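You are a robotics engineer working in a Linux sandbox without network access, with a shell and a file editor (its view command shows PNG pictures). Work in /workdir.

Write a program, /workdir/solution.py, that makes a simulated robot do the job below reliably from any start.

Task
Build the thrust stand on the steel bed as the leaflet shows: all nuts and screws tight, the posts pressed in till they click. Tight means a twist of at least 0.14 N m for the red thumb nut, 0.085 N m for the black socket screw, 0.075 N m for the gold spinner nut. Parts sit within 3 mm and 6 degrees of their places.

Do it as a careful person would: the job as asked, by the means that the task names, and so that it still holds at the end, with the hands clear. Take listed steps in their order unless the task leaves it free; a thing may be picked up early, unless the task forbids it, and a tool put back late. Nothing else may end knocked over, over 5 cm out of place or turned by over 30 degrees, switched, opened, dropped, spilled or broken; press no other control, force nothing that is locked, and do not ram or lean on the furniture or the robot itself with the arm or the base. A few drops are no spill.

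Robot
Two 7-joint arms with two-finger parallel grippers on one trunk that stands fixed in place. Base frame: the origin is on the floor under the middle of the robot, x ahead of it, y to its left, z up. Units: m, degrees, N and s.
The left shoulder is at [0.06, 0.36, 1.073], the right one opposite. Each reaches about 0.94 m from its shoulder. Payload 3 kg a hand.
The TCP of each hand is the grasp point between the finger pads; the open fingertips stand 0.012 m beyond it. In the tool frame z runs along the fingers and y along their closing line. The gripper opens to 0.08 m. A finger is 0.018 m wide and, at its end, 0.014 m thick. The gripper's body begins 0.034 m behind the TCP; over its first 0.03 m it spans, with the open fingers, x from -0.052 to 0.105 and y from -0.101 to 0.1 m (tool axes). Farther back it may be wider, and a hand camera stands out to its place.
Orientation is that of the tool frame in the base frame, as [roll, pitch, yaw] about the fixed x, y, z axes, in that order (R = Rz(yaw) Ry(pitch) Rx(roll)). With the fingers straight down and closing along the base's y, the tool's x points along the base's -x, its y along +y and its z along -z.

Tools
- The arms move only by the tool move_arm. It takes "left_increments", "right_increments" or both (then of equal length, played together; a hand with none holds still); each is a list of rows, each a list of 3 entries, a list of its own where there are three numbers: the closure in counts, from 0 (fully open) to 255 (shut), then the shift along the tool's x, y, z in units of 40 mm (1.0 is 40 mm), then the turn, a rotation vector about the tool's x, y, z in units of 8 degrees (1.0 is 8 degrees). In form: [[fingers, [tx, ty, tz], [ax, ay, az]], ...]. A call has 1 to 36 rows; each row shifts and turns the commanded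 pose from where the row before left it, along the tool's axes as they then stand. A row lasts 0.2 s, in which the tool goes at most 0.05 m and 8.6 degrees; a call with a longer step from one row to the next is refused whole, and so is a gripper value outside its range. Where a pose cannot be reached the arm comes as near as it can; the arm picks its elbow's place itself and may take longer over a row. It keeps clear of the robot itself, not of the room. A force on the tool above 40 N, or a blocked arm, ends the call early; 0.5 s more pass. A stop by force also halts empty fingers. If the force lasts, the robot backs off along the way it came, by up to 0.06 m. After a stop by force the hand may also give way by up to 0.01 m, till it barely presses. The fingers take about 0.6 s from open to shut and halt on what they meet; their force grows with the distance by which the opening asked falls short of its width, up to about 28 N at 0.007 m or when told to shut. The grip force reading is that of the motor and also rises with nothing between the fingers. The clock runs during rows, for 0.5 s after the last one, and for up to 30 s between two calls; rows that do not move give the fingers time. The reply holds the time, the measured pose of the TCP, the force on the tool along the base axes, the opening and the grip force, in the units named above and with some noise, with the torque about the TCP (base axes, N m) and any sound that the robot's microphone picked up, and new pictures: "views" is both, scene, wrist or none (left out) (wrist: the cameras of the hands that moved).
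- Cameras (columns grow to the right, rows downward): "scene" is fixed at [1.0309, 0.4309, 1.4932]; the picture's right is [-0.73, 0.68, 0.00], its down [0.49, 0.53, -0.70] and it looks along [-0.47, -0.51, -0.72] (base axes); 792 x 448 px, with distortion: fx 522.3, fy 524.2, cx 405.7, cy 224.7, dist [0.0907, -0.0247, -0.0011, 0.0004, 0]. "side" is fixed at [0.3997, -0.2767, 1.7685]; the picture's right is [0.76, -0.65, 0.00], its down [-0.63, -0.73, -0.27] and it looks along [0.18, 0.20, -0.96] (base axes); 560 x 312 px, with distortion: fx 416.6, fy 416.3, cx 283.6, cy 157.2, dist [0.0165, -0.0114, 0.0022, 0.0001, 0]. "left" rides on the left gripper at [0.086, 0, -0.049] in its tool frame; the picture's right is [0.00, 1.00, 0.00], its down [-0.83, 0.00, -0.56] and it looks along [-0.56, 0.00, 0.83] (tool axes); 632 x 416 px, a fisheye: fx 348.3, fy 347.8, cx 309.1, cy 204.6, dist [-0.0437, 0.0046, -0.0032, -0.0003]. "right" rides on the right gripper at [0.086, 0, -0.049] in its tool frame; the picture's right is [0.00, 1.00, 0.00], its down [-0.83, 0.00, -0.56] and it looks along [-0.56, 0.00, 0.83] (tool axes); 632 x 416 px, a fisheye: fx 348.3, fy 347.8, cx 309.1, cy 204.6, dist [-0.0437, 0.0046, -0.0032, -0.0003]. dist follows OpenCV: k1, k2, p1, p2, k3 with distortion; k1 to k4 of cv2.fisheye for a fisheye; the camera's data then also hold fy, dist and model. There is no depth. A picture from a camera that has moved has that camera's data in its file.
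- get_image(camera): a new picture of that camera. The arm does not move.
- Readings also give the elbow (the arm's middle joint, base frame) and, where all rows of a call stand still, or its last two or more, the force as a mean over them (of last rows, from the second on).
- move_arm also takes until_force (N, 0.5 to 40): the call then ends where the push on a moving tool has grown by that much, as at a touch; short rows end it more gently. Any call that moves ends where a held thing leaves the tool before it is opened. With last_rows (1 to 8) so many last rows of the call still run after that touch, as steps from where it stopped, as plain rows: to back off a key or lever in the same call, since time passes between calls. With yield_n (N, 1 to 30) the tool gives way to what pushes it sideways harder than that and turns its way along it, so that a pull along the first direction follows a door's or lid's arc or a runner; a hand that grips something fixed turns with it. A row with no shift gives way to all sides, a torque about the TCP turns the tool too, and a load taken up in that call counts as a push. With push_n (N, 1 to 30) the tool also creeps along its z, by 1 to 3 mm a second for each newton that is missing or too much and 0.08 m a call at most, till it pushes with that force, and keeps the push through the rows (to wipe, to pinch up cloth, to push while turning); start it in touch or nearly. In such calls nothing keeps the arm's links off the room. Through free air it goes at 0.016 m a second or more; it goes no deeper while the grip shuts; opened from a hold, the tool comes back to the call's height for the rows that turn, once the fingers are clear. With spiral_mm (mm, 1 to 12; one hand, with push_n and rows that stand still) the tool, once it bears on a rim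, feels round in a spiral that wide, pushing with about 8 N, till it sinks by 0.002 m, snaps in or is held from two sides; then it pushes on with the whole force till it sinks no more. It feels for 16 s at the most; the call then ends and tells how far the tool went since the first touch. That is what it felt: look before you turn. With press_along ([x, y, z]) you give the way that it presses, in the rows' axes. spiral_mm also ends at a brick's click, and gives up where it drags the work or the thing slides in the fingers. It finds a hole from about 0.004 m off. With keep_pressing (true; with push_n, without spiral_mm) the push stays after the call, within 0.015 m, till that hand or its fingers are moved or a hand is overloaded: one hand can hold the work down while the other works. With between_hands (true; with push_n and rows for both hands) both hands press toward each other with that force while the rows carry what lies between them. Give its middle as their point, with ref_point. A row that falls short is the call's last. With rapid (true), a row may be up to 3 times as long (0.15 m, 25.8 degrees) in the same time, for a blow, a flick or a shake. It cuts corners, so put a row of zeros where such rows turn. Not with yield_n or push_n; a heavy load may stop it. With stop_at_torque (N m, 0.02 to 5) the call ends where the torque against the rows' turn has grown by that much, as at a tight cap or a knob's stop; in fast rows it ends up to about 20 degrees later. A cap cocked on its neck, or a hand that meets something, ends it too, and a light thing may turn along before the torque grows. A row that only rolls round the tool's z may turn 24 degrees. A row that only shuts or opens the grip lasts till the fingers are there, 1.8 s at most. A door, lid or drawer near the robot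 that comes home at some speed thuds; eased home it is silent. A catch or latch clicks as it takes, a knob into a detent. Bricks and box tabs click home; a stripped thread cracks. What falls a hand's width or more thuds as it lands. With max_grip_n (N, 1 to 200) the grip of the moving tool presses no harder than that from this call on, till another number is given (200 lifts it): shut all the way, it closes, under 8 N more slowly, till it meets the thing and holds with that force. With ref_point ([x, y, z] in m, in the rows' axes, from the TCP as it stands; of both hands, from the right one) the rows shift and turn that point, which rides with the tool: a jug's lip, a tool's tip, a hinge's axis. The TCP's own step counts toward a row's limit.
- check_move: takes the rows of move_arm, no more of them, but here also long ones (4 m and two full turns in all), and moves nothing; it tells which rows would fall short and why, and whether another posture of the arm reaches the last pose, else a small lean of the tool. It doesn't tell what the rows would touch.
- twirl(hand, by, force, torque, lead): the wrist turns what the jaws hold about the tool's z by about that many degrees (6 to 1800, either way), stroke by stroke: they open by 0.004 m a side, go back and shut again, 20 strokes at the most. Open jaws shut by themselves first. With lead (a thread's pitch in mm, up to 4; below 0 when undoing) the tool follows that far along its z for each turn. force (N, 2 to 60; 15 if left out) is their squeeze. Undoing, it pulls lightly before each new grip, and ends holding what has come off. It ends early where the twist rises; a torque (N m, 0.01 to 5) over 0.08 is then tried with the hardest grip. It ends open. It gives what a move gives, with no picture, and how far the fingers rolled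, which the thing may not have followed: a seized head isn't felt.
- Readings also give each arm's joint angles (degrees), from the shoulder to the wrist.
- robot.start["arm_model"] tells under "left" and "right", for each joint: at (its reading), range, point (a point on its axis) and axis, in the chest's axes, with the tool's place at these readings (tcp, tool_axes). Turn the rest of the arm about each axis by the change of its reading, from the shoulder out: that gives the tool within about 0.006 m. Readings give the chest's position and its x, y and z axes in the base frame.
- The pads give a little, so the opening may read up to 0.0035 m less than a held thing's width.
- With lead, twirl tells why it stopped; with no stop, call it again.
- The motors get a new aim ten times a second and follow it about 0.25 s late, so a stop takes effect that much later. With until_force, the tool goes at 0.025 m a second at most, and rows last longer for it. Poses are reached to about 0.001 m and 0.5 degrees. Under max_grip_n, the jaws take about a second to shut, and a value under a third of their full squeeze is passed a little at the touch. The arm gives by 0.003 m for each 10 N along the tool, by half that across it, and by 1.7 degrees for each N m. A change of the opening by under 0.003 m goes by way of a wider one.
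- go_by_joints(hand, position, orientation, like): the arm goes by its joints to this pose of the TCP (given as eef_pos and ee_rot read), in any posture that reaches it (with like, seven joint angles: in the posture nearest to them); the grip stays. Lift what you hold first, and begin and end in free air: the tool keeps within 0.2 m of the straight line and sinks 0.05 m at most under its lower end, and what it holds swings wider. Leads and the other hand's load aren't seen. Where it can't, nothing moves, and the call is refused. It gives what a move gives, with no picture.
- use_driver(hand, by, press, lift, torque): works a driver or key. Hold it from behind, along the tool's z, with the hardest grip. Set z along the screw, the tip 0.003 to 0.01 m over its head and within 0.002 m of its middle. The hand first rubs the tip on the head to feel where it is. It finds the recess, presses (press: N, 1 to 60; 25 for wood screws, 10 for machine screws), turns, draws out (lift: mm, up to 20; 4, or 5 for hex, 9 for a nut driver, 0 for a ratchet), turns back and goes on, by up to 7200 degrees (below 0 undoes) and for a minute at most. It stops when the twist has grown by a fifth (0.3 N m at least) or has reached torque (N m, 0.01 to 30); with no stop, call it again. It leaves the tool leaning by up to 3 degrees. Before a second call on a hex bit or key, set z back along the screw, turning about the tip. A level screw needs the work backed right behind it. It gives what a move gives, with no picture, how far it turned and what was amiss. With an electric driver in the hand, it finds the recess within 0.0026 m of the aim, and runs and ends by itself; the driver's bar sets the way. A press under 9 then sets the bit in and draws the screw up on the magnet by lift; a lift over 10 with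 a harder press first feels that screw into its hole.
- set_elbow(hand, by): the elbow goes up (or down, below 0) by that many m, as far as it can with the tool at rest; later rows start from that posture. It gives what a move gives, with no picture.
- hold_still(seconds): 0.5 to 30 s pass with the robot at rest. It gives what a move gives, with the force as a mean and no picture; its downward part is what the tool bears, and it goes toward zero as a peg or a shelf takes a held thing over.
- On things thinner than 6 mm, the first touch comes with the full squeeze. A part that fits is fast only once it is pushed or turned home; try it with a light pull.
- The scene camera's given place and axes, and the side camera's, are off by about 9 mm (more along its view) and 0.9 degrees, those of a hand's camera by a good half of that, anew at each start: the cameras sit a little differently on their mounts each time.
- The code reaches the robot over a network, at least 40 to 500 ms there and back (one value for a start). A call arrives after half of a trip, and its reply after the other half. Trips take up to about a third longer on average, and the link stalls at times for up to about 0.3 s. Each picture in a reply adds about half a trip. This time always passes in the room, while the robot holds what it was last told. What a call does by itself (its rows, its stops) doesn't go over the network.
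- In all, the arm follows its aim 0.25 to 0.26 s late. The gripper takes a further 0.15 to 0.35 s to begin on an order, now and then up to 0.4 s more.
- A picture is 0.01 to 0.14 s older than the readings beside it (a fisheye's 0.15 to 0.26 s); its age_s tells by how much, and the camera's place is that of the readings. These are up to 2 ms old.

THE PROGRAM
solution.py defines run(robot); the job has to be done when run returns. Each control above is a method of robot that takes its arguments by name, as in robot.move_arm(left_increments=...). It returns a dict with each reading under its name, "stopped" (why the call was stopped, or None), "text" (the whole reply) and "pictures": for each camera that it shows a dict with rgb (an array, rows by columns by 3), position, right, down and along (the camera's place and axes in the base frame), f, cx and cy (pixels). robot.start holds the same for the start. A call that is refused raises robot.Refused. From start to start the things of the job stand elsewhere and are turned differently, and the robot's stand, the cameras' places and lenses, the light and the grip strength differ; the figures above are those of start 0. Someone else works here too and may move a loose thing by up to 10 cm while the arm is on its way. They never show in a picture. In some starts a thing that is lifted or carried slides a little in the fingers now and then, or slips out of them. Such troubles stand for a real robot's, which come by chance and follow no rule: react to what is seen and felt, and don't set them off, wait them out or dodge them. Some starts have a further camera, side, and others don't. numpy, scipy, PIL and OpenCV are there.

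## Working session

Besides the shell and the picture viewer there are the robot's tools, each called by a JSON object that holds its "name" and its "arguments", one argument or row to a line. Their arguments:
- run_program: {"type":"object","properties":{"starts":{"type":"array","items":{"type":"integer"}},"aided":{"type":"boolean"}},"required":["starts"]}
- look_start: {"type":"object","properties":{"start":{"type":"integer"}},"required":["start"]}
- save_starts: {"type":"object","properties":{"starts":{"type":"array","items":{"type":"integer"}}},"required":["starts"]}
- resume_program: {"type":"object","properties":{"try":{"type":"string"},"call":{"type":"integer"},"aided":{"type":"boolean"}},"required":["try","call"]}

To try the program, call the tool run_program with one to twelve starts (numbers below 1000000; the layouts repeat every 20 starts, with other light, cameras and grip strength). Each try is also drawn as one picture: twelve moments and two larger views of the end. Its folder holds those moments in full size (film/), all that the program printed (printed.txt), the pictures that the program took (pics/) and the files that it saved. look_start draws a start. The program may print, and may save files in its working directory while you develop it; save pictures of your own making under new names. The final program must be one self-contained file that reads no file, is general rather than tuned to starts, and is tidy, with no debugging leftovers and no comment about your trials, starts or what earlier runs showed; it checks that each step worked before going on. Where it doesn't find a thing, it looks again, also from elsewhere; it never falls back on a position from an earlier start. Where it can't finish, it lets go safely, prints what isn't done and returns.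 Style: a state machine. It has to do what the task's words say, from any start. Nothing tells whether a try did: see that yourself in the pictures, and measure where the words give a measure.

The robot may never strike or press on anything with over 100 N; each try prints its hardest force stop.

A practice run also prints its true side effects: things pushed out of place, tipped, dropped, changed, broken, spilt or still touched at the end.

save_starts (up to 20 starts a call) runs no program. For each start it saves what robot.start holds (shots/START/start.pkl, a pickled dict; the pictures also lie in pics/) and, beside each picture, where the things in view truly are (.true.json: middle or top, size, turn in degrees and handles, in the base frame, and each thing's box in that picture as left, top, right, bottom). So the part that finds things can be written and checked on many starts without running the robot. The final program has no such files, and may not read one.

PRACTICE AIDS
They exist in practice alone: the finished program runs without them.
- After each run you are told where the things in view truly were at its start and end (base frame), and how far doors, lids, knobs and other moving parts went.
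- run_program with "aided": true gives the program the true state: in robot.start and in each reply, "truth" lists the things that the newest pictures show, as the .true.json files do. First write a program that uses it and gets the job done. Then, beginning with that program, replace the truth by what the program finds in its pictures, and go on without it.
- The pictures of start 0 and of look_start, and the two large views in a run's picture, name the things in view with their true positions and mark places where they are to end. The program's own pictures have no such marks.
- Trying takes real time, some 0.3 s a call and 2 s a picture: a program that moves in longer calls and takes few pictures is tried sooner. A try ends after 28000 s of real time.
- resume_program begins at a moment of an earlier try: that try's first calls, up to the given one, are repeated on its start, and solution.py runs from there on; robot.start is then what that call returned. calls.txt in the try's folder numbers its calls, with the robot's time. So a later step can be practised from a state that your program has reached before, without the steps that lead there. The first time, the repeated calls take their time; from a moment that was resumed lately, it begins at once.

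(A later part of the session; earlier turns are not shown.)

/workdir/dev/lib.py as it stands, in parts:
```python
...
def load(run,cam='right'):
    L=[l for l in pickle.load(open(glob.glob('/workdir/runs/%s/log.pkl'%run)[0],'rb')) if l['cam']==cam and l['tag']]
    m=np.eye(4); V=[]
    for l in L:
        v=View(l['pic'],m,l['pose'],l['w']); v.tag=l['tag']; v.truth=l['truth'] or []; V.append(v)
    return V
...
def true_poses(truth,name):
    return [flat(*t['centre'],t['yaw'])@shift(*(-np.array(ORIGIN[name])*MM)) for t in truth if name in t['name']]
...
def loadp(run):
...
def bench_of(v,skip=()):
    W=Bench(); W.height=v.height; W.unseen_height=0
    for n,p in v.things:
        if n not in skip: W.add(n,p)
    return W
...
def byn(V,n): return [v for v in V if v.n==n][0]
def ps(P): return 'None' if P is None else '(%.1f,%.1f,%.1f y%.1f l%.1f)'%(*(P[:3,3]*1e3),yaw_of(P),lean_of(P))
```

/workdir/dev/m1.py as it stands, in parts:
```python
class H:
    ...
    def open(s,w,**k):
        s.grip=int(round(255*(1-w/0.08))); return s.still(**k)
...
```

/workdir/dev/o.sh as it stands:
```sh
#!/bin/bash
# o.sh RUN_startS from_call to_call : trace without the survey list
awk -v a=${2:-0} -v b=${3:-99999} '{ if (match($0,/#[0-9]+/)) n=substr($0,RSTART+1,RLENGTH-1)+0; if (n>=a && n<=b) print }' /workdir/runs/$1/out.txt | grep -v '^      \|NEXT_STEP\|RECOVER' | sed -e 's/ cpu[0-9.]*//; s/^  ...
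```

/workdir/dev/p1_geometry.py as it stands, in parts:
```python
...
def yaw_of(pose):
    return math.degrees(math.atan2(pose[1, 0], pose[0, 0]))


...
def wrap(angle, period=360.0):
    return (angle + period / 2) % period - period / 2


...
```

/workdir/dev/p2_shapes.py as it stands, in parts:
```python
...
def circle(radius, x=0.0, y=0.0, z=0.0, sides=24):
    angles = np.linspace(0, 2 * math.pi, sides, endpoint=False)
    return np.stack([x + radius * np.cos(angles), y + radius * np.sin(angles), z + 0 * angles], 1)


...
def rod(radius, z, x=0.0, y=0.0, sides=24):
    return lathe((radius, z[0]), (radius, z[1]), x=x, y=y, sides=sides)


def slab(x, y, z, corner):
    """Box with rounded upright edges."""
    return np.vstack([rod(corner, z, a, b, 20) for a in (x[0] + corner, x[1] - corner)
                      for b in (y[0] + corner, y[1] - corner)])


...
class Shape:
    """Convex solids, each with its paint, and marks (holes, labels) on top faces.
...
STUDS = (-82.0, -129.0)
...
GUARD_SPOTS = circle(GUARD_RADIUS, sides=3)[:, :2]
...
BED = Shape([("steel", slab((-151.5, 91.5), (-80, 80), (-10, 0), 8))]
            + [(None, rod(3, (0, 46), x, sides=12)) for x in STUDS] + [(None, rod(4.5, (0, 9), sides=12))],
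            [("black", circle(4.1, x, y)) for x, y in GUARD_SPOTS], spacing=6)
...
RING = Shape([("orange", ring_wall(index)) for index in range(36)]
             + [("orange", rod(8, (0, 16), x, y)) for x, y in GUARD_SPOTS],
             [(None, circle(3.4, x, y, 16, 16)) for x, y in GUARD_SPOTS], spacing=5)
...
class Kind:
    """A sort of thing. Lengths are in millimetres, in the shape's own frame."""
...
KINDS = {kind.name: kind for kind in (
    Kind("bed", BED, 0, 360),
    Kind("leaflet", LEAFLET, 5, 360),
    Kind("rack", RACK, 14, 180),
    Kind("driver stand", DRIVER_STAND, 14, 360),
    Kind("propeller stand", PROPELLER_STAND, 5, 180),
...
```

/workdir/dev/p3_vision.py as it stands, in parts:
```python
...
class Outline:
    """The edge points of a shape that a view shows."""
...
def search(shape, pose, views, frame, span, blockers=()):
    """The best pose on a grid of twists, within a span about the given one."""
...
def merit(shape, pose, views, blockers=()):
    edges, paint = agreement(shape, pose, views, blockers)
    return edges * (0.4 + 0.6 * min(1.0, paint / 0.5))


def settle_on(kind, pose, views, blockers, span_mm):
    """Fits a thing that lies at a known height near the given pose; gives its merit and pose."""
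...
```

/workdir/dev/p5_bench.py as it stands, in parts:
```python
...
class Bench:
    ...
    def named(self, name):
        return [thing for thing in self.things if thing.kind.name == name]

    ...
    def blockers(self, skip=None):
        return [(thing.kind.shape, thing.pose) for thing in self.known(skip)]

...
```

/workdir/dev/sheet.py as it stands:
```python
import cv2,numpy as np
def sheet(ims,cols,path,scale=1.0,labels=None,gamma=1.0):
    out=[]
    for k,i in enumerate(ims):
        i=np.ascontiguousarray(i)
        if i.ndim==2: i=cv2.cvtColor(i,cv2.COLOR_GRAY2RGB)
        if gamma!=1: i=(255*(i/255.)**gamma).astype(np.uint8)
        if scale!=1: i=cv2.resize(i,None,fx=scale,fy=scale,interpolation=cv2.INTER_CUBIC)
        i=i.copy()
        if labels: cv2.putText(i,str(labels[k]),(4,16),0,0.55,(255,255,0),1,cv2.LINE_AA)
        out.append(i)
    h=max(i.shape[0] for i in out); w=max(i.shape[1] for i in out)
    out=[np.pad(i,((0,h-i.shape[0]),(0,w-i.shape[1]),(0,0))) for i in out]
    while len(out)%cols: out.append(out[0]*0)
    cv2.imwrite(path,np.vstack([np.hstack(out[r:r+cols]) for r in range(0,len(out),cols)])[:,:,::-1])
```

```bash
cd /workdir/dev; ./o.sh 014_start11 455 620 | cut -c1-200
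```

```text
#455 settle 0.95 (536.3,-175.2,749.7 y-89.9 l0.0) bed err(0.3,-0.2,-0.3) yaw0.1 tl0
#455 settle 0.95 (536.3,-175.2,749.7 y-89.9 l0.0) bed err(0.3,-0.2,-0.3) yaw0.1 tl0
#455 holder 0.79 (537.7,-175.6,819.5 y22.9 l0.6) rel (-0.2,0.1,0.8 y112.5 l0.6) spinner err(-0.3,-0.5,0.5) yaw0.0 tl0
#455 holder 0.78 (537.6,-175.6,819.9 y22.9 l2.0) rel (-0.2,0.1,1.2 y112.5 l2.0) spinner err(-0.6,-0.2,0.9) yaw0.0 tl0
#455 t1548 GRIP post sb0.0
grasp right tool(441.6,45.0,796.7 y-29.7 l0.0) [0. 0. 4.] open29
#458 settle 0.84 (439.9,90.3,739.7 y90.0 l0.0) rack
#458 settle 0.84 (439.9,90.4,739.7 y90.0 l0.0) rack
#458 holder 0.80 (439.8,45.1,746.1 y90.0 l0.3) rel  post err(-0.1,-0.1,0.1) yaw0.0 tl0
grasp right tool(440.0,44.9,797.1 y-30.0 l0.3) [0. 0. 4.] open29
#468 in hand 0.73 moved(0.1,0.0,0.4) turned 0.1 post err(0.1,0.4,-0.3) yaw0.0 tl0
#468 settle 0.86 (440.2,90.3,739.7 y90.0 l0.0) rack
#468 settle 0.86 (440.2,90.3,739.7 y90.0 l0.0) rack
#468 t1567 CARRY post sb0.0
#472 in hand 0.77 moved(0.0,0.2,0.0) turned 0.4 post err(-0.1,0.4,-0.3) yaw0.0 tl0
#472 settle 0.95 (536.7,-174.9,749.7 y-90.0 l0.0) bed err(0.8,0.1,-0.3) yaw-0.0 tl0
#472 settle 0.95 (536.7,-174.9,749.7 y-90.0 l0.0) bed err(0.8,0.1,-0.3) yaw-0.0 tl0
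#472 t1574 SET_IN post sb0.0
#483 t1588 CHECK post sb0.0
#484 settle 0.96 (536.5,-174.8,749.7 y-90.0 l0.0) bed err(0.5,0.2,-0.3) yaw-0.0 tl0
#484 settle 0.96 (536.5,-174.8,749.7 y-90.0 l0.0) bed err(0.5,0.2,-0.3) yaw-0.0 tl0
#484 holder 0.66 (536.5,-254.0,742.1 y60.0 l0.6) rel (0.1,-0.3,0.4 y150.0 l0.6) post err(-0.4,-0.4,0.1) yaw0.0 tl0
#484 t1589 GRIP post sb0.0
grasp right tool(439.9,90.3,796.7 y-30.0 l0.0) [0. 0. 4.] open29
#487 settle 0.87 (440.0,89.6,739.7 y90.0 l0.0) rack
#487 settle 0.87 (440.0,89.6,739.7 y90.0 l0.0) rack
#487 holder 0.85 (440.1,89.8,745.1 y90.0 l0.7) rel  post err(0.5,-0.4,-0.9) yaw0.0 tl0
grasp right tool(440.7,89.5,796.1 y-30.0 l0.7) [0. 0. 4.] open29
#494 in hand 0.76 moved(-0.2,0.2,0.9) turned 0.6 post err(0.4,-0.1,-0.0) yaw0.0 tl0
#494 settle 0.88 (440.0,89.6,739.7 y90.0 l0.0) rack
#494 settle 0.88 (440.0,89.6,739.7 y90.0 l0.0) rack
#494 t1606 CARRY post sb0.0
#497 in hand 0.81 moved(0.0,0.0,-0.1) turned 0.1 post err(0.1,0.3,-0.7) yaw0.0 tl1
#497 settle 0.91 (536.1,-174.5,749.7 y-90.0 l0.0) bed err(0.1,0.5,-0.3) yaw0.0 tl0
#497 settle 0.91 (536.1,-174.5,749.7 y-90.0 l0.0) bed err(0.1,0.5,-0.3) yaw0.0 tl0
#497 t1612 SET_IN post sb0.0
#506 t1624 CHECK post sb0.0
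#507 settle 0.97 (536.4,-174.6,749.7 y-89.9 l0.0) bed err(0.3,0.4,-0.3) yaw0.1 tl0
#507 settle 0.97 (536.4,-174.6,749.7 y-89.9 l0.0) bed err(0.3,0.4,-0.3) yaw0.1 tl0
#507 holder 0.80 (604.3,-135.3,742.6 y97.5 l0.4) rel (0.4,-0.2,0.9 y-172.5 l0.4) post err(-0.6,0.5,0.6) yaw0.0 tl0
#507 t1625 GRIP post sb0.0
grasp right tool(440.0,134.6,796.7 y15.0 l0.0) [0. 0. 4.] open29
#509 settle 0.86 (440.0,89.6,739.7 y90.0 l0.0) rack
#509 settle 0.86 (440.0,89.6,739.7 y90.0 l0.0) rack
#509 holder 0.78 (440.0,134.9,745.3 y90.0 l0.9) rel  post err(0.6,0.1,-0.7) yaw0.0 tl0
grasp right tool(440.8,135.2,796.3 y15.0 l0.9) [0. 0. 4.] open29
#519 in hand 0.74 moved(0.5,0.1,0.7) turned 2.1 post err(0.8,-0.2,-0.5) yaw0.0 tl0
#519 settle 0.85 (440.0,89.4,739.7 y89.9 l0.0) rack
#519 settle 0.85 (440.0,89.4,739.7 y89.9 l0.0) rack
#519 t1643 CARRY post sb0.0
#522 in hand 0.70 moved(0.0,0.2,0.1) turned 0.1 post err(0.7,0.4,-0.0) yaw0.0 tl1
#522 settle 0.68 (536.4,-174.9,749.7 y-89.9 l0.0) bed err(0.4,0.1,-0.3) yaw0.1 tl0
#522 settle 0.68 (536.4,-174.9,749.7 y-89.9 l0.0) bed err(0.4,0.1,-0.3) yaw0.1 tl0
#522 t1648 SET_IN post sb0.0
#533 t1663 CHECK post sb0.0
#534 settle 0.69 (536.4,-174.7,749.7 y-90.0 l0.0) bed err(0.4,0.3,-0.3) yaw-0.0 tl0
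#534 settle 0.69 (536.4,-174.7,749.7 y-90.0 l0.0) bed err(0.4,0.3,-0.3) yaw-0.0 tl0
#534 holder 0.75 (467.7,-135.8,742.3 y75.0 l0.4) rel (0.7,0.0,0.6 y165.0 l0.4) post err(-0.1,0.1,0.3) yaw0.0 tl0
#534 t1663 GRIP guard ring sb0.0
grasp right tool(547.1,184.2,754.7 y16.3 l0.0) [0. 0. 4.] open20
#536 settle 0.76 (567.0,115.8,739.7 y16.3 l0.0) guard ring err(0.5,-0.3,-0.3) yaw0.3 tl0
grasp right tool(546.9,184.3,754.7 y16.3 l0.0) [0. 0. 4.] open20
#546 in hand 0.78 moved(0.1,0.3,-0.3) turned 0.4 guard ring err(1.1,-0.2,0.0) yaw0.3 tl0
#546 t1682 CARRY guard ring sb0.0
#548 in hand 0.74 moved(0.2,0.3,0.1) turned 0.2 guard ring err(0.8,-0.3,-0.8) yaw-0.1 tl0
#548 settle 0.72 (538.3,-174.6,749.7 y-89.9 l0.0) bed err(2.2,0.4,-0.3) yaw0.1 tl0
#548 settle 0.72 (538.3,-174.6,749.7 y-89.9 l0.0) bed err(2.2,0.4,-0.3) yaw0.1 tl0
#548 t1687 SET_IN guard ring sb0.0
#559 t1702 CHECK guard ring sb0.0
#560 settle 0.66 (536.5,-174.6,749.7 y-89.9 l0.0) bed err(0.5,0.4,-0.3) yaw0.1 tl0
#560 settle 0.66 (536.5,-174.6,749.7 y-89.9 l0.0) bed err(0.5,0.4,-0.3) yaw0.1 tl0
#560 holder 0.83 (537.1,-174.8,805.3 y30.1 l0.2) rel (0.3,0.6,0.1 y120.0 l0.2) guard ring err(0.9,0.5,-0.7) yaw0.1 tl0
#560 t1703 PRESS guard ring sb0.0
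#592 t1749 CHECK guard ring sb0.0
#593 settle 0.73 (536.7,-174.7,749.7 y-89.9 l0.0) bed err(0.6,0.3,-0.3) yaw0.1 tl0
#593 settle 0.74 (538.1,-174.6,749.7 y-89.9 l0.0) bed err(2.0,0.4,-0.3) yaw0.1 tl0
#593 holder 0.88 (537.2,-174.8,805.0 y30.1 l0.1) rel (0.3,0.7,-0.3 y120.1 l0.1) guard ring err(1.0,0.5,-1.0) yaw0.1 tl0
#593 t1750 INSPECT guard ring sb0.0
#597 holder 0.68 (537.9,-175.1,808.9 y92.5 l1.2) rel (0.5,1.4,3.7 y-177.6 l1.2) propeller err(-0.0,-0.1,-0.6) yaw0.5 tl0
#597 holder 0.85 (536.8,-174.8,805.5 y30.0 l0.2) rel (0.2,0.3,0.3 y119.9 l0.2) guard ring err(0.6,0.6,-0.5) yaw-0.0 tl0
END t1763
```

```bash
cd /workdir/dev; cat lib.py; cat ed.py
```

```text
# dev: loads the parts of the program into this namespace + helpers
import glob,os,pickle,time
_d=os.path.dirname(os.path.abspath(__file__))
for _f in sorted(glob.glob(_d+'/p[0-9]*.py')): exec(compile(open(_f).read(),_f,'exec'))
from sheet import sheet
np.set_printoptions(precision=2,suppress=True,linewidth=200)
def load(run,cam='right'):
    L=[l for l in pickle.load(open(glob.glob('/workdir/runs/%s/log.pkl'%run)[0],'rb')) if l['cam']==cam and l['tag']]
    m=np.eye(4); V=[]
    for l in L:
        v=View(l['pic'],m,l['pose'],l['w']); v.tag=l['tag']; v.truth=l['truth'] or []; V.append(v)
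    return V
def overlay(items,view,size=330,pad=14,gamma=0.75,blockers=(),dots=True):
    ls=[Outline(s,p,view,blockers) for s,p in items]
    px=np.vstack([l.pixels for l in ls])
    if not len(px): return np.zeros((size,size,3),np.uint8)
    c=(px.min(0)+px.max(0))/2; h=np.ptp(px,axis=0).max()/2+pad; k=size/2/h
    A=np.array([[k,0,size/2-k*c[0]],[0,k,size/2-k*c[1]]])
    im=cv2.warpAffine(view.rgb,A,(size,size),flags=cv2.INTER_CUBIC); im=(255*np.clip(im/255.,0,1)**gamma).astype(np.uint8)
    if dots:
      for p in px@A[:,:2].T+A[:,2]: cv2.circle(im,tuple(np.round(p*16).astype(int).tolist()),12,(255,255,0),-1,cv2.LINE_AA,4)
    return im
def show_twist(T): t=pose_twist(T); return np.append(t[:3]*1e3,np.degrees(t[3:]))
ORIGIN={'block':(0,0,6),'cell':(-53.5,0,13.25),'thumb':(0,0,7),'motor':(0,0,24),'screw':(0,0,9),'driver':(0,0,71.5),'propeller':(0,0,4.5),'spinner':(0,0,11),'post':(0,0,38),'guard ring':(6.75,0,8),'bed':(-30,0,18)}
def true_poses(truth,name):
    return [flat(*t['centre'],t['yaw'])@shift(*(-np.array(ORIGIN[name])*MM)) for t in truth if name in t['name']]
def loadc(run,s):
    V=load('%s_start%d'%(run,s)); m,P=pickle.load(open(_d+'/cal%d.pk'%s,'rb')); V[0].mount[:]=m; return V,P
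SH={'block':SPACER,'cell':CELL,'thumb':THUMB_NUT,'motor':MOTOR,'screw':SCREW,'driver':DRIVER,'propeller':PROPELLER,'spinner':SPINNER,'post':POST,'guard ring':RING}
def loadp(run):
    f=open('/workdir/runs/%s/pics.pk'%run,'rb'); V=[]
    while True:
        try: d=pickle.load(f)
        except Exception: break
        d['pic']['rgb']=cv2.imdecode(d['pic']['rgb'],1)
        v=View(d['pic'],d['mount'],d['pose'],d['w']); v.__dict__.update({k:d[k] for k in ('n','tag','truth','things','load','height')}); V.append(v)
    for v in V: v.mount=V[-1].mount
    return V
def bench_of(v,skip=()):
    W=Bench(); W.height=v.height; W.unseen_height=0
    for n,p in v.things:
        if n not in skip: W.add(n,p)
    return W
def mosaic(ims,cols,name):
    ims=list(ims); ims+=[np.zeros_like(ims[0])]*(-len(ims)%cols)
    cv2.imwrite('/workdir/v/'+name,np.vstack([np.hstack(ims[i:i+cols]) for i in range(0,len(ims),cols)])[...,::-1])
def crop(v,pt,half,size=400,gamma=.6):
    c=v.project(np.array(pt)); k=size/2/half; A=np.array([[k,0,size/2-k*c[0]],[0,k,size/2-k*c[1]]])
    return (255*np.clip(cv2.warpAffine(v.rgb,A,(size,size),flags=cv2.INTER_CUBIC)/255.,0,1)**gamma).astype(np.uint8)
def byn(V,n): return [v for v in V if v.n==n][0]
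def ps(P): return 'None' if P is None else '(%.1f,%.1f,%.1f y%.1f l%.1f)'%(*(P[:3,3]*1e3),yaw_of(P),lean_of(P))
def sub(f,a,b,n=1):
    s=open(f).read(); assert s.count(a)==n,(f,a,s.count(a))
    open(f,'w').write(s.replace(a,b))
def between(f,a,b,new):
    s=open(f).read(); i=s.index(a); j=s.index(b,i); assert s.count(a)==1,(f,a)
    open(f,'w').write(s[:i]+new+s[j:])
```

```bash
cd /workdir/dev; cat > t40.py <<'E'
from lib import *
V=loadp('014_start11'); v=byn(V,548); W=bench_of(v)
bed=W.named('bed')[0]
held=[(RING,v.tool@v.load[1])]
bl=W.blockers(bed)+held
print(ps(bed.pose), merit(BED,bed.pose,[v],bl))
sc,P=settle_on(bed.kind,bed.pose,[v],bl,2); print(sc,ps(P))
im=(255*np.clip(v.rgb/255.,0,1)**0.7).astype(np.uint8); im=cv2.resize(im,None,fx=2,fy=2,interpolation=cv2.INTER_CUBIC)
for pose,col in ((bed.pose,(255,255,0)),(P,(255,0,255))):
    for p in Outline(BED,pose,v,bl).pixels: cv2.circle(im,tuple(np.round((p*2+0.5)*16).astype(int).tolist()),20,col,-1,cv2.LINE_AA,4)
cv2.imwrite('/workdir/v/a.png',im[...,::-1])
E
python3 t40.py
```

```text
(536.1,-174.5,749.7 y-90.0 l0.0) 0.5317773285524665
0.7209924297766873 (538.3,-174.6,749.7 y-89.9 l0.0)
```

View /workdir/v/a.png

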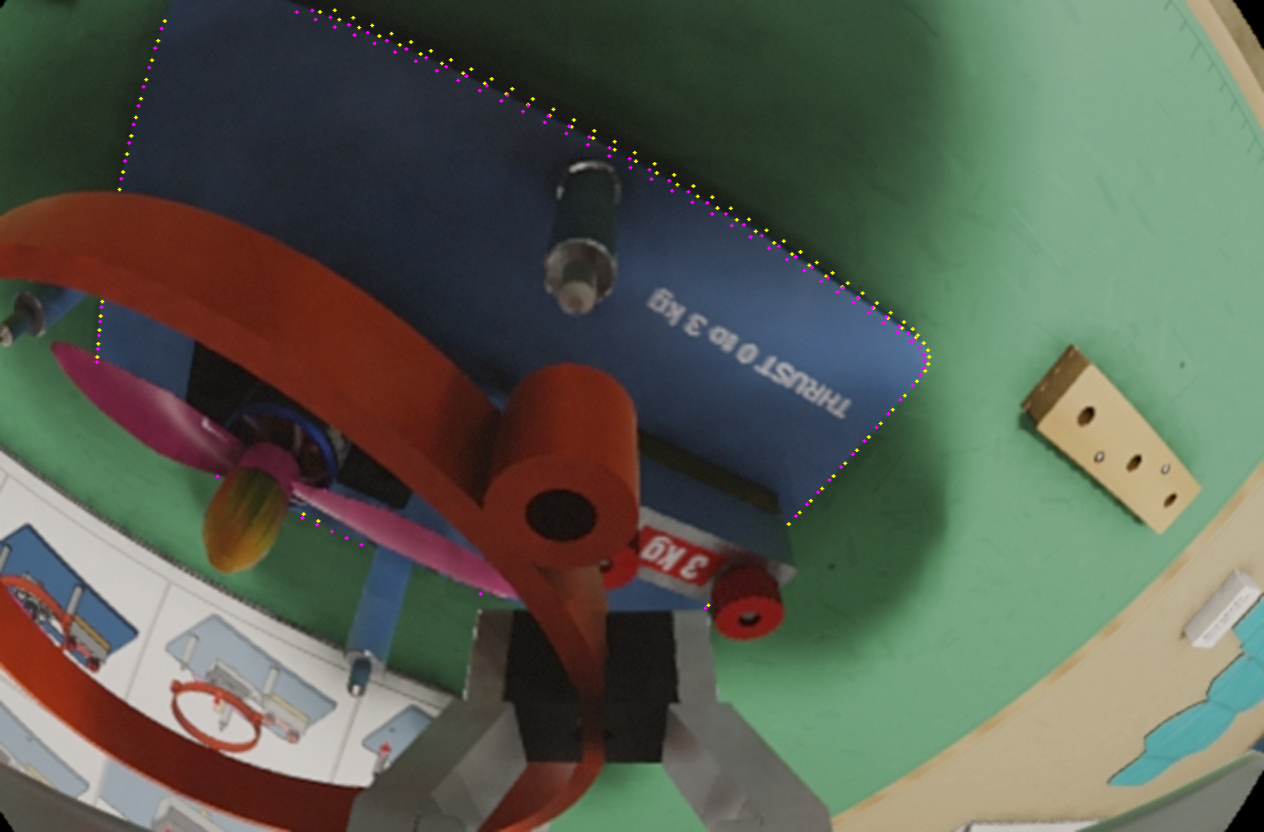

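```bash
cd /workdir/dev; cat > t41.py <<'E'
from lib import *
import sys
BED2=Shape([("steel", np.vstack([slab((-151.5, 91.5), (-80, 80), (0, 0), 8), slab((-136, 76), (-65, 65), (-10, -10), 8)]))]
            + [(None, rod(3, (0, 46), x, sides=12)) for x in STUDS] + [(None, rod(4.5, (0, 9), sides=12))],
            [(None, circle(4.1, x, y)) for x, y in GUARD_SPOTS], spacing=6)
K2=Kind("bed",BED2,0,360)
for run in sys.argv[1:]:
    V=loadp(run); E=[]
    for v in V[14::2]:
        W=bench_of(v); bed=W.named('bed')[0]
        T=true_poses(v.truth,'bed')
        if not T or np.hypot(*(bed.centre-v.tool[:3,3])[:2])>BED.radius: continue
        held=[(KINDS[v.load[0]].shape,v.tool@v.load[1])] if v.load else []
        bl=W.blockers(bed)+held; r=[v.n]
        for k in (bed.kind,K2):
            sc,P=settle_on(k,bed.pose,[v],bl,2); r+=[sc,*((P[:2,3]-T[0][:2,3])*1e3),wrap(yaw_of(P)+90)]
        E.append(r)
    E=np.array(E); print(run,len(E))
    for o in (1,5):
        d=E[:,o+1:o+3]; m=np.median(d,0); e=np.linalg.norm(d-m,axis=1)
        print('  merit %.2f min %.2f  median'%(E[:,o].mean(),E[:,o].min()),m,'dev rms %.2f p90 %.2f max %.2f'%(np.sqrt((e**2).mean()),np.percentile(e,90),e.max()))
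    print(E[np.linalg.norm(E[:,2:4]-E[:,6:8],axis=1)>0.6])
E
python3 t41.py 014_start11 014_start4 014_start13 014_start17 013_start0 013_start5 013_start9 013_start6
```

```text
014_start11 23
  merit 0.88 min 0.68  median [ 0.22 -0.44] dev rms 0.72 p90 0.90 max 2.20
  merit 0.93 min 0.89  median [ 0.22 -0.34] dev rms 0.54 p90 0.78 max 0.87
[[548.     0.72   2.27   0.35   0.15   0.96   0.37   0.33   0.14]]Traceback (most recent call last):
  File "/workdir/dev/t41.py", line 10, in <module>
    W=bench_of(v); bed=W.named('bed')[0]
                       ~~~~~~~~~~~~~~^^^
IndexError: list index out of range
```

```bash
cd /workdir/dev; sed -i 's/W=bench_of(v); bed=W.named(.bed.)\[0\]/W=bench_of(v)\n        if not W.named("bed") or v.tag.startswith(("survey","prepare")): continue\n        bed=W.named("bed")[0]/' t41.py; python3 t41.py 014_start4 014_start13 014_start17 013_start0 013_start5 013_start9 013_start6
```

```text
014_start4 26
  merit 0.92 min 0.76  median [-0.02 -0.4 ] dev rms 0.49 p90 0.76 max 1.31
  merit 0.94 min 0.87  median [-0.07 -0.38] dev rms 0.44 p90 0.69 max 0.98
[[612.     0.77   0.43   0.01   0.52   0.95  -0.41  -0.07   0.43]]
014_start13 31
  merit 0.90 min 0.62  median [ 0.41 -0.29] dev rms 0.48 p90 0.66 max 1.60
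  merit 0.93 min 0.82  median [ 0.4  -0.27] dev rms 0.32 p90 0.45 max 0.78
[[915.     0.85   0.61   1.3    0.74   0.93   0.6    0.14   0.72]]
014_start17 21
  merit 0.89 min 0.68  median [-0.06 -0.88] dev rms 0.39 p90 0.59 max 0.71
  merit 0.91 min 0.68  median [-0.06 -0.83] dev rms 0.38 p90 0.58 max 0.73
[[231.     0.82   0.52  -1.     0.37   0.89   0.5   -0.36   0.37]]
013_start0 43
  merit 0.87 min 0.67  median [-0.16 -0.24] dev rms 0.32 p90 0.48 max 0.82
  merit 0.91 min 0.80  median [-0.2  -0.17] dev rms 0.29 p90 0.44 max 0.52
[[133.     0.82   0.04  -0.84   0.15   0.88   0.05   0.27   0.1 ]
 [201.     0.83  -0.63  -0.69   0.53   0.89  -0.65   0.09   0.52]
 [395.     0.7    0.62  -0.5    0.45   0.84   0.03  -0.34   0.47]]
013_start5 23
  merit 0.38 min 0.05  median [  0.09 -20.55] dev rms 16.13 p90 23.18 max 26.58
  merit 0.39 min 0.05  median [  0.   -20.55] dev rms 16.25 p90 23.18 max 26.60
[[191.     0.05   1.99 -15.67   2.46   0.06  -2.14 -12.59   0.06]
 [199.     0.12  -3.73 -21.49  -1.2    0.09  -4.87 -21.74  -0.76]
 [219.     0.05   3.45 -11.7   -0.77   0.05   2.24 -11.15  -1.24]
 [227.     0.28   1.56 -20.81  -0.47   0.36  -0.32 -20.66  -1.29]
 [243.     0.07   9.14 -33.62   0.11   0.07  10.49 -33.5    1.01]
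 [280.     0.08  -0.21 -45.48  -0.17   0.13  -2.84 -45.18  -3.34]]
013_start9 39
  merit 0.91 min 0.78  median [ 0.35 -0.45] dev rms 0.35 p90 0.61 max 0.76
  merit 0.92 min 0.83  median [ 0.32 -0.44] dev rms 0.36 p90 0.54 max 0.94
[[206.     0.89   0.48  -0.86   0.34   0.93   0.5   -0.22   0.35]]
013_start6 16
  merit 0.90 min 0.81  median [-0.05 -0.03] dev rms 0.30 p90 0.47 max 0.75
  merit 0.92 min 0.86  median [-0.07 -0.03] dev rms 0.28 p90 0.36 max 0.72
[]
```

```bash
cd /workdir/dev; cat > t42.py <<'E'
import re,glob,numpy as np
for f in sorted(glob.glob('/workdir/runs/01[34]*/log.txt')):
    prev=None
    for l in open(f):
        m=re.search(r' p(\[[^\]]*\]) r(\[[^\]]*\]) F(\[[^\]]*\])',l)
        if not m: continue
        p,r,F=(np.array(eval(x)) for x in m.groups())
        if 'push_n' in l and F[2]>3:
            u=p[:2]-[0.06,-0.36]; R=np.linalg.norm(u); u/=R
            print(f.split('/')[-2],l.split()[0],'spiral' if 'spiral' in l else 'push  ',re.search(r"push_n': (\d+)",l).group(1),'R%.2f z%.3f'%(R,p[2]),'Fz %.1f rad %.2f tan %.2f'%(F[2],F[:2]@u/F[2],np.cross(np.append(u,0),F)[2]/F[2]),'moved',((p-prev)*1e3).round(1),re.findall('heard: [^|\n]*',l))
        prev=p
E
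python3 t42.py
```

```text
014_start11 #504 push   20 R0.59 z0.792 Fz 21.8 rad -0.35 tan -0.00 moved [ 0.7 -0.4 -1.1] ['heard: snap']
014_start11 #557 push   9 R0.50 z0.819 Fz 10.3 rad -0.35 tan -0.01 moved [ 0.2  0.1 -0.1] ['heard: snap, snap']
014_start13 #782 push   20 R0.64 z0.801 Fz 18.3 rad -0.31 tan 0.02 moved [ 0.2  0.9 -6.1] ['heard: snap']
014_start13 #875 push   9 R0.55 z0.820 Fz 7.4 rad -0.49 tan 0.05 moved [ 0.2  0.1 -0.2] ['heard: pop']
014_start4 #555 push   20 R0.63 z0.827 Fz 19.8 rad -0.06 tan -0.23 moved [ 2.  -2.7 -1.1] ['heard: snap']
014_start4 #582 push   20 R0.71 z0.793 Fz 19.5 rad -0.46 tan -0.12 moved [ 0.3  0.  -0.1] []
014_start4 #635 push   9 R0.61 z0.821 Fz 8.3 rad -0.41 tan -0.04 moved [ 0.1 -0.1  0. ] ['heard: snap']
```

```bash
cd /workdir/dev; grep -n 'driver' ../runs/014_start17/out.txt | head -60 | cut -c1-200; echo; grep -n 'driver' ../runs/014_start13/out.txt | head -60 | cut -c1-200
```

```text
6:      driver stand (508.4,-477.4,739.7 y-89.9 l0.0)
8:      driver (508.4,-477.4,743.7 y-89.9 l0.0)
215:#345 t942 cpu47 GRIP driver sb0.0
217:    #347 settle 0.81 (508.1,-477.3,739.7 y-89.9 l0.0) driver stand
218:    #347 settle 0.81 (508.1,-477.3,739.7 y-89.9 l0.0) driver stand
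219:    #347 holder 0.73 (508.3,-477.4,743.6 y-89.5 l0.6) rel  driver err(-0.2,0.1,0.1) yaw0.5 truelean0
221:    #354 in hand 0.74 moved(-0.2,0.3,-0.0) turned 0.3 driver err(-0.6,0.7,-0.8) yaw0.2 truelean0
222:    #354 settle 0.83 (508.1,-477.3,739.7 y-89.9 l0.0) driver stand
223:    #354 settle 0.83 (508.1,-477.3,739.7 y-89.9 l0.0) driver stand
224:#354 t961 cpu47 DRIVE driver sb0.0
225:    #357 in hand 0.82 moved(0.5,-0.2,0.3) turned 0.5 driver err(0.0,-0.3,0.1) yaw0.1 truelean0
228:#372 t1121 cpu48 DRIVE driver sb0.0
229:    #375 in hand 0.86 moved(0.3,0.0,0.2) turned 0.2 driver err(0.1,0.2,-0.8) yaw-0.3 truelean0
232:#389 t1335 cpu48 DRIVE driver sb0.0
233:#389 t1335 cpu48 CARRY driver sb0.0
234:    #391 in hand 0.79 moved(-0.6,0.2,-0.1) turned 0.5 driver err(1.1,0.1,-0.7) yaw-0.5 truelean1
235:    #391 settle 0.81 (508.1,-477.2,739.7 y-89.8 l0.0) driver stand
236:    #391 settle 0.81 (508.1,-477.2,739.7 y-89.8 l0.0) driver stand
237:#391 t1342 cpu49 SET_IN driver sb0.0
238:#401 t1359 cpu49 CHECK driver sb0.0
239:    #402 settle 0.81 (507.9,-477.4,739.7 y-89.9 l0.0) driver stand
240:    #402 settle 0.81 (507.9,-477.4,739.7 y-89.9 l0.0) driver stand
241:    #402 holder 0.75 (508.4,-477.4,743.5 y-90.1 l0.7) rel (0.0,-0.0,-0.3 y-0.3 l0.7) driver err(-0.4,0.1,-0.0) yaw-0.1 truelean0
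242:#402 t1360 cpu49 NEXT_STEP driver sb0.0
262:#426 t1401 cpu50 GRIP driver sb0.0
264:    #429 settle 0.81 (508.1,-477.1,739.7 y-89.9 l0.0) driver stand
265:    #429 settle 0.81 (508.1,-477.1,739.7 y-89.9 l0.0) driver stand
266:    #429 holder 0.70 (508.3,-477.2,743.3 y-92.3 l0.5) rel  driver err(-0.2,0.2,-0.2) yaw-2.3 truelean0
268:    #437 in hand 0.69 moved(0.1,0.1,0.1) turned 0.2 driver err(0.1,0.3,-0.7) yaw-0.1 truelean0
269:    #437 settle 0.80 (507.9,-477.3,739.7 y-89.9 l0.0) driver stand
270:    #437 settle 0.80 (507.9,-477.3,739.7 y-89.9 l0.0) driver stand
271:#437 t1419 cpu51 CARRY driver sb0.0
272:    #441 in hand 0.80 moved(0.1,-0.1,0.2) turned 0.2 driver err(-0.3,-0.0,0.1) yaw-0.8 truelean0
273:    #441 settle 0.87 (508.1,-477.4,739.7 y-89.9 l0.0) driver stand
274:    #441 settle 0.87 (508.1,-477.4,739.7 y-89.9 l0.0) driver stand
275:#441 t1424 cpu51 SET_IN driver sb0.0
276:#451 t1438 cpu51 CHECK driver sb0.0
277:    #452 settle 0.85 (508.3,-477.4,739.7 y-89.9 l0.0) driver stand
278:    #452 settle 0.85 (508.3,-477.4,739.7 y-89.9 l0.0) driver stand
279:    #452 holder 0.39 (508.3,-385.4,742.5 y-90.9 l3.6) rel (0.0,0.1,-0.2 y-1.1 l3.6) driver err(-8.3,-2.2,-0.2) yaw1.1 truelean11
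280:    #460 settle 0.84 (508.3,-477.2,739.7 y-89.9 l0.0) driver stand
281:    #460 settle 0.84 (508.3,-477.2,739.7 y-89.9 l0.0) driver stand
282:    #460 holder 0.28 (508.1,-385.0,740.9 y-94.8 l3.3) rel (-0.4,-0.1,-1.9 y-4.9 l3.3) driver err(-10.8,-4.5,-1.7) yaw-2.8 truelean11
283:  !! #460 Trouble the driver is not seen at its place
284:#460 t1451 cpu52 RECOVER driver sb1.0
285:#461 t1452 cpu52 NEXT_STEP driver sb1.0
286:#461 t1452 cpu52 LOCATE driver sb1.0
289:    #472 examine 0.27 (508.0,-385.1,742.3 y-91.7 l4.0) driver err(-9.7,-4.8,-0.4) yaw0.3 truelean11
291:    #476 examine 0.19 (526.7,-378.4,740.5 y13.4 l3.6) driver err(9.4,3.1,-2.2) yaw-14.6 truelean11
294:    #501 examine 0.15 (523.8,-374.8,742.2 y44.0 l4.9) driver err(7.2,5.0,-0.6) yaw16.0 truelean11
296:    #506 examine 0.04 (467.8,-479.3,739.7 y0.1 l0.0) driver err(-53.2,-95.3,-2.8) yaw-27.9 truelean11
298:    #510 examine 0.24 (508.1,-385.2,742.2 y-95.9 l4.3) driver err(-9.1,-5.0,-0.5) yaw-3.9 truelean11
299:  !! #510 Trouble the driver can't be found
300:#510 t1546 cpu66 RECOVER driver sb4.0
301:#511 t1548 cpu66 NEXT_STEP driver sb4.0
302:#511 t1548 cpu66 LOCATE driver sb4.0
306:    #535 examine 0.05 (479.9,-461.7,739.7 y9.6 l0.0) driver err(-41.1,-77.7,-2.8) yaw-18.4 truelean11
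308:    #540 examine 0.15 (533.8,-383.3,739.7 y44.7 l0.0) driver err(12.8,0.7,-2.8) yaw16.7 truelean11
310:    #544 examine 0.23 (508.0,-385.0,742.6 y-95.7 l4.2) driver err(-9.3,-4.7,-0.1) yaw-3.7 truelean11
311:  !! #544 Trouble the driver can't be found

22:      driver stand (508.1,-427.3,739.5 y-90.0 l0.0)
24:      driver (508.1,-427.3,743.5 y-90.0 l0.0)
199:#481 t1445 cpu154 GRIP driver sb0.0
201:    #484 settle 0.89 (508.4,-427.3,739.5 y-90.0 l0.0) driver stand
202:    #484 settle 0.89 (508.4,-427.2,739.5 y-90.0 l0.0) driver stand
203:    #484 holder 0.75 (508.2,-427.3,744.1 y-93.3 l0.7) rel  driver err(0.0,0.6,0.6) yaw-3.3 truelean0
205:    #494 in hand 0.73 moved(0.2,-0.2,0.0) turned 0.1 driver err(0.6,1.0,-0.5) yaw-0.3 truelean0
206:    #494 settle 0.91 (508.2,-427.7,739.5 y-90.1 l0.0) driver stand
207:    #494 settle 0.91 (508.2,-427.7,739.5 y-90.1 l0.0) driver stand
208:#494 t1470 cpu155 CARRY driver sb0.0
209:    #499 in hand 0.77 moved(-0.3,-0.2,0.0) turned 0.2 driver err(0.2,0.7,-0.5) yaw-0.8 truelean1
210:    #499 settle 0.93 (508.1,-427.1,739.5 y-90.0 l0.0) driver stand
211:    #499 settle 0.93 (508.1,-427.1,739.5 y-90.0 l0.0) driver stand
212:#499 t1477 cpu155 SET_IN driver sb0.0
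213:#509 t1492 cpu155 CHECK driver sb0.0
214:    #510 settle 0.85 (509.1,-427.2,739.5 y-89.6 l0.0) driver stand
215:    #510 settle 0.85 (509.1,-427.2,739.5 y-89.6 l0.0) driver stand
216:    #510 holder 0.75 (508.7,-335.2,743.8 y-88.2 l0.5) rel (0.1,0.3,1.3 y1.4 l0.5) driver err(-0.1,0.3,0.3) yaw0.8 truelean0
217:#510 t1493 cpu155 NEXT_STEP driver sb0.0
234:    #541 settle 0.75 (508.3,-427.2,739.5 y-90.0 l0.0) driver stand
235:    #541 settle 0.75 (508.3,-427.2,739.5 y-90.0 l0.0) driver stand
239:    #548 settle 0.73 (508.3,-427.2,739.5 y-90.0 l0.0) driver stand
240:    #548 settle 0.73 (508.3,-427.2,739.5 y-90.0 l0.0) driver stand
250:#559 t1588 cpu163 GRIP driver sb0.0
252:    #561 settle 0.86 (508.4,-427.3,739.5 y-90.0 l0.0) driver stand
253:    #561 settle 0.86 (508.4,-427.3,739.5 y-90.0 l0.0) driver stand
254:    #561 holder 0.81 (508.6,-335.2,743.7 y-90.6 l0.4) rel  driver err(-0.6,-0.6,0.2) yaw-1.6 truelean0
256:    #569 in hand 0.80 moved(0.2,-0.1,0.2) turned 0.2 driver err(-0.0,0.2,-0.1) yaw-0.9 truelean0
257:    #569 settle 0.87 (508.4,-427.4,739.5 y-89.9 l0.0) driver stand
258:    #569 settle 0.87 (508.4,-427.4,739.5 y-89.9 l0.0) driver stand
259:#569 t1608 cpu163 DRIVE driver sb0.0
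260:    #572 in hand 0.81 moved(0.1,-0.2,0.1) turned 0.1 driver err(0.3,-0.5,-0.1) yaw-0.6 truelean0
263:#589 t1933 cpu164 DRIVE driver sb0.0
264:    #592 in hand 0.81 moved(-0.0,0.4,0.2) turned 0.3 driver err(0.5,-0.4,-0.1) yaw0.1 truelean1
268:#606 t2016 cpu164 RECOVER driver sb1.0
269:#606 t2016 cpu164 DRIVE driver sb1.0
270:    #611 in hand 0.75 moved(-0.1,-0.2,0.2) turned 0.1 driver err(-0.1,-0.1,-0.7) yaw0.3 truelean0
274:#623 t2086 cpu165 RECOVER driver sb2.0
275:#623 t2086 cpu165 DRIVE driver sb2.0
276:    #625 in hand 0.72 moved(0.4,-0.6,-0.2) turned 0.5 driver err(-0.9,0.3,-0.4) yaw-0.3 truelean2
279:#638 t2292 cpu166 DRIVE driver sb2.0
280:#638 t2292 cpu166 CARRY driver sb2.0
281:    #640 in hand 0.76 moved(-1.1,-0.7,1.3) turned 1.3 driver err(0.1,0.2,0.1) yaw-0.0 truelean2
282:    #640 settle 0.78 (508.3,-427.2,739.5 y-90.0 l0.0) driver stand
283:    #640 settle 0.78 (508.3,-427.2,739.5 y-90.0 l0.0) driver stand
284:#640 t2296 cpu166 SET_IN driver sb2.0
285:#650 t2314 cpu166 CHECK driver sb2.0
286:    #651 settle 0.83 (508.3,-426.8,739.5 y-90.0 l0.0) driver stand
287:    #651 settle 0.83 (508.3,-426.8,739.5 y-90.0 l0.0) driver stand
288:    #651 holder 0.75 (508.2,-427.0,743.9 y-91.1 l0.6) rel (-0.2,-0.0,0.4 y-1.1 l0.6) driver err(0.5,-0.3,0.4) yaw-1.1 truelean0
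289:#651 t2315 cpu166 NEXT_STEP driver sb2.0
```

```bash
cd /workdir/dev; for r in 014_start13 014_start4 014_start17; do echo $r; grep -h -B1 use_driver ../runs/$r/log.txt | grep -v '^--' | sed -e "s/'//g; s/ q\[[^]]*\]//; s/hand: right, //; s/{by.*torque: 0.13}//; s/ M\[[^]]*\]//; s/ w0.*gf[0-9.]*//; s/move_arm.*}/mv/; s/ \[[0-9]*\] / /; s/, /,/g" | cut -c1-250; done
```

```text
014_start13
#579 mv t1622.6 p[0.5851,-0.1493,0.9212] r[-180.0,0.1,-134.7] F[0.3,-0.3,0.4]  
#580 use_driver  t1678.3 p[0.5852,-0.1497,0.9192] r[-180.0,0.6,107.0] F[1.0,0.4,-0.3]  turned: 171.0
#581 mv t1679.3 p[0.5865,-0.1513,0.9188] r[-179.9,-0.1,107.1] F[0.5,0.6,-1.1]  
#582 use_driver  t1754.8 p[0.5857,-0.1487,0.9175] r[-179.5,0.7,113.9] F[0.0,0.2,-1.0]  turned: 161.0
#583 mv t1755.8 p[0.5849,-0.1512,0.917] r[179.8,0.0,113.9] F[1.0,-0.2,-0.5]  
#584 use_driver  t1820.9 p[0.5846,-0.1494,0.9163] r[-179.6,1.0,110.9] F[-0.2,-1.5,-1.1]  turned: 171.0
#585 mv t1822.0 p[0.5849,-0.1519,0.9163] r[-180.0,-0.1,110.9] F[0.3,-0.7,-0.5]  
#586 use_driver  t1881.2 p[0.5856,-0.1507,0.9161] r[-179.8,0.5,113.9] F[-1.2,0.3,-0.7]  turned: 121.0
#587 mv t1882.2 p[0.5854,-0.1514,0.9157] r[179.9,0.3,114.2] F[-0.4,-0.1,-0.3]  
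#588 use_driver  t1931.5 p[0.5857,-0.1502,0.9073] r[179.9,1.1,166.3] F[0.1,0.3,1.1] STOP the twist has grown turned: 216.0 | stopped: the twist has grown
#602 mv t1948.6 p[0.5865,-0.1974,0.9201] r[-179.8,0.3,165.0] F[0.4,0.1,-0.1]  
#603 use_driver  t2011.8 p[0.5845,-0.1989,0.916] r[179.9,1.7,-68.7] F[-0.6,-0.5,0.1] STOP the bit has found no recess turned: 0.0 | stopped: the bit has found no recess
#619 mv t2031.6 p[0.5866,-0.1971,0.9208] r[180.0,0.0,-75.2] F[0.3,-1.1,-1.1]  
#620 use_driver  t2081.7 p[0.5873,-0.1991,0.9153] r[179.5,1.5,-48.5] F[-0.7,-1.2,4.7] STOP the bit has found no recess turned: 0.0 | stopped: the bit has found no recess
#630 mv t2094.4 p[0.5858,-0.1955,0.9209] r[179.7,-0.2,-44.9] F[0.3,-0.2,-0.5]  
#631 use_driver  t2145.3 p[0.5857,-0.1976,0.9179] r[179.8,2.9,101.7] F[-0.1,-0.1,-1.9]  turned: 564.0
#632 mv t2146.3 p[0.5875,-0.2026,0.9181] r[-179.9,-0.1,101.7] F[0.7,0.1,0.0]  
#633 use_driver  t2202.7 p[0.5864,-0.1985,0.9143] r[-180.0,2.9,107.8] F[-0.7,0.0,-1.2]  turned: 171.0
#634 mv t2203.7 p[0.5889,-0.2033,0.9151] r[179.9,0.3,107.8] F[-0.6,-0.1,-1.0]  
#635 use_driver  t2267.2 p[0.5865,-0.1982,0.9133] r[179.8,2.8,110.9] F[0.5,-0.4,-1.1]  turned: 91.0
#636 mv t2268.2 p[0.5895,-0.2031,0.9125] r[179.8,0.0,111.0] F[-0.9,-0.3,0.2]  
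#637 use_driver  t2290.4 p[0.5865,-0.1976,0.9068] r[-179.4,3.3,-135.5] F[-0.3,-0.8,0.9] STOP the twist has grown turned: 19.0 | stopped: the twist has grown
014_start4
#360 mv t938.9 p[0.6897,-0.2536,0.9191] r[180.0,0.1,119.9] F[0.5,-0.1,-1.4]  
#361 use_driver  t1001.8 p[0.6874,-0.2522,0.9167] r[179.7,-0.2,-35.0] F[0.0,-0.6,0.5] STOP the bit has found no recess turned: 0.0 | stopped: the bit has found no recess
#379 mv t1019.1 p[0.6857,-0.248,0.921] r[179.9,-0.3,-44.8] F[-0.1,0.6,-0.8]  
#380 use_driver  t1072.7 p[0.6854,-0.2506,0.919] r[179.9,0.9,99.6] F[0.1,0.0,-1.6]  turned: 564.0
#381 mv t1073.4 p[0.686,-0.2519,0.9192] r[-180.0,-0.2,99.5] F[0.0,0.9,-1.4]  
#382 use_driver  t1134.2 p[0.6862,-0.251,0.9173] r[-179.9,1.2,78.3] F[-0.2,-0.8,-0.8]  turned: 724.0
#383 mv t1135.0 p[0.6857,-0.2525,0.917] r[180.0,0.2,78.3] F[-0.7,0.8,-1.6]  
#384 use_driver  t1188.0 p[0.6874,-0.2502,0.9077] r[-179.8,1.1,-121.3] F[-0.2,0.2,1.0] STOP the twist has grown turned: 5.0 | stopped: the twist has grown
#395 mv t1199.2 p[0.6894,-0.2978,0.9204] r[-180.0,0.0,-134.8] F[0.5,0.2,-0.9]  
#396 use_driver  t1256.0 p[0.6866,-0.299,0.9203] r[-180.0,1.5,67.6] F[0.3,0.0,-0.3]  turned: 564.0
#397 mv t1256.8 p[0.6855,-0.3008,0.9196] r[179.9,0.1,67.6] F[0.1,-0.1,-0.8]  
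#398 use_driver  t1304.6 p[0.6873,-0.2982,0.9168] r[-179.8,1.4,68.5] F[-0.8,0.4,0.0]  turned: 271.0
#399 mv t1305.3 p[0.6863,-0.3007,0.9162] r[180.0,-0.1,68.4] F[0.1,0.4,-0.1]  
#400 use_driver  t1370.1 p[0.6862,-0.2997,0.9167] r[180.0,1.4,71.2] F[0.3,0.7,-0.5]  turned: 311.0
#401 mv t1370.9 p[0.6861,-0.302,0.9169] r[-179.8,0.0,71.3] F[-0.1,0.1,-0.9]  
#402 use_driver  t1397.2 p[0.688,-0.2995,0.9081] r[179.6,1.3,109.3] F[0.4,-0.9,-0.9] STOP the twist has grown turned: 149.0 | stopped: the twist has grown
014_start17
#366 mv t976.2 p[0.5871,-0.2012,0.9229] r[179.9,0.2,-179.8] F[0.6,0.0,-1.5]  
#367 use_driver  t1040.3 p[0.5862,-0.2025,0.9244] r[179.8,0.0,107.8] F[0.4,-0.1,0.0]  turned: 424.0
#368 mv t1041.2 p[0.5856,-0.2033,0.9238] r[179.9,0.0,107.8] F[-1.0,0.4,-1.2]  
#369 use_driver  t1093.1 p[0.5864,-0.2016,0.9211] r[-179.9,0.2,123.5] F[-0.3,0.6,0.2]  turned: 970.0
#370 mv t1094.0 p[0.5865,-0.2014,0.9208] r[-179.9,0.2,123.5] F[0.3,0.2,0.0]  
#371 use_driver  t1119.6 p[0.5875,-0.202,0.9098] r[179.9,0.2,134.8] F[-0.2,0.3,0.4] STOP the twist has grown turned: 470.0 | stopped: the twist has grown
#381 mv t1131.2 p[0.5866,-0.2491,0.9233] r[179.9,0.2,134.8] F[0.2,-0.4,-0.3]  
#382 use_driver  t1187.9 p[0.5867,-0.2488,0.9192] r[-179.8,1.2,108.5] F[0.3,0.6,-1.0]  turned: 494.0
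#383 mv t1188.9 p[0.5873,-0.2511,0.9207] r[179.8,0.3,108.6] F[0.1,0.1,-0.6]  
#384 use_driver  t1243.7 p[0.5856,-0.2489,0.9198] r[-179.7,1.4,109.0] F[-0.5,0.0,-1.7]  turned: 574.0
#385 mv t1244.5 p[0.5863,-0.2516,0.9205] r[179.9,0.3,109.0] F[0.7,-0.1,-1.5]  
#386 use_driver  t1308.1 p[0.5863,-0.2495,0.9182] r[-179.9,1.4,100.8] F[0.4,-0.7,-1.3]  turned: 341.0
#387 mv t1309.0 p[0.586,-0.2511,0.9187] r[179.9,0.3,100.8] F[-0.2,-0.9,-0.9]  
#388 use_driver  t1333.4 p[0.5869,-0.2478,0.9095] r[-179.5,1.0,-90.7] F[0.2,-1.2,0.6] STOP the twist has grown turned: 5.0 | stopped: the twist has grown
```

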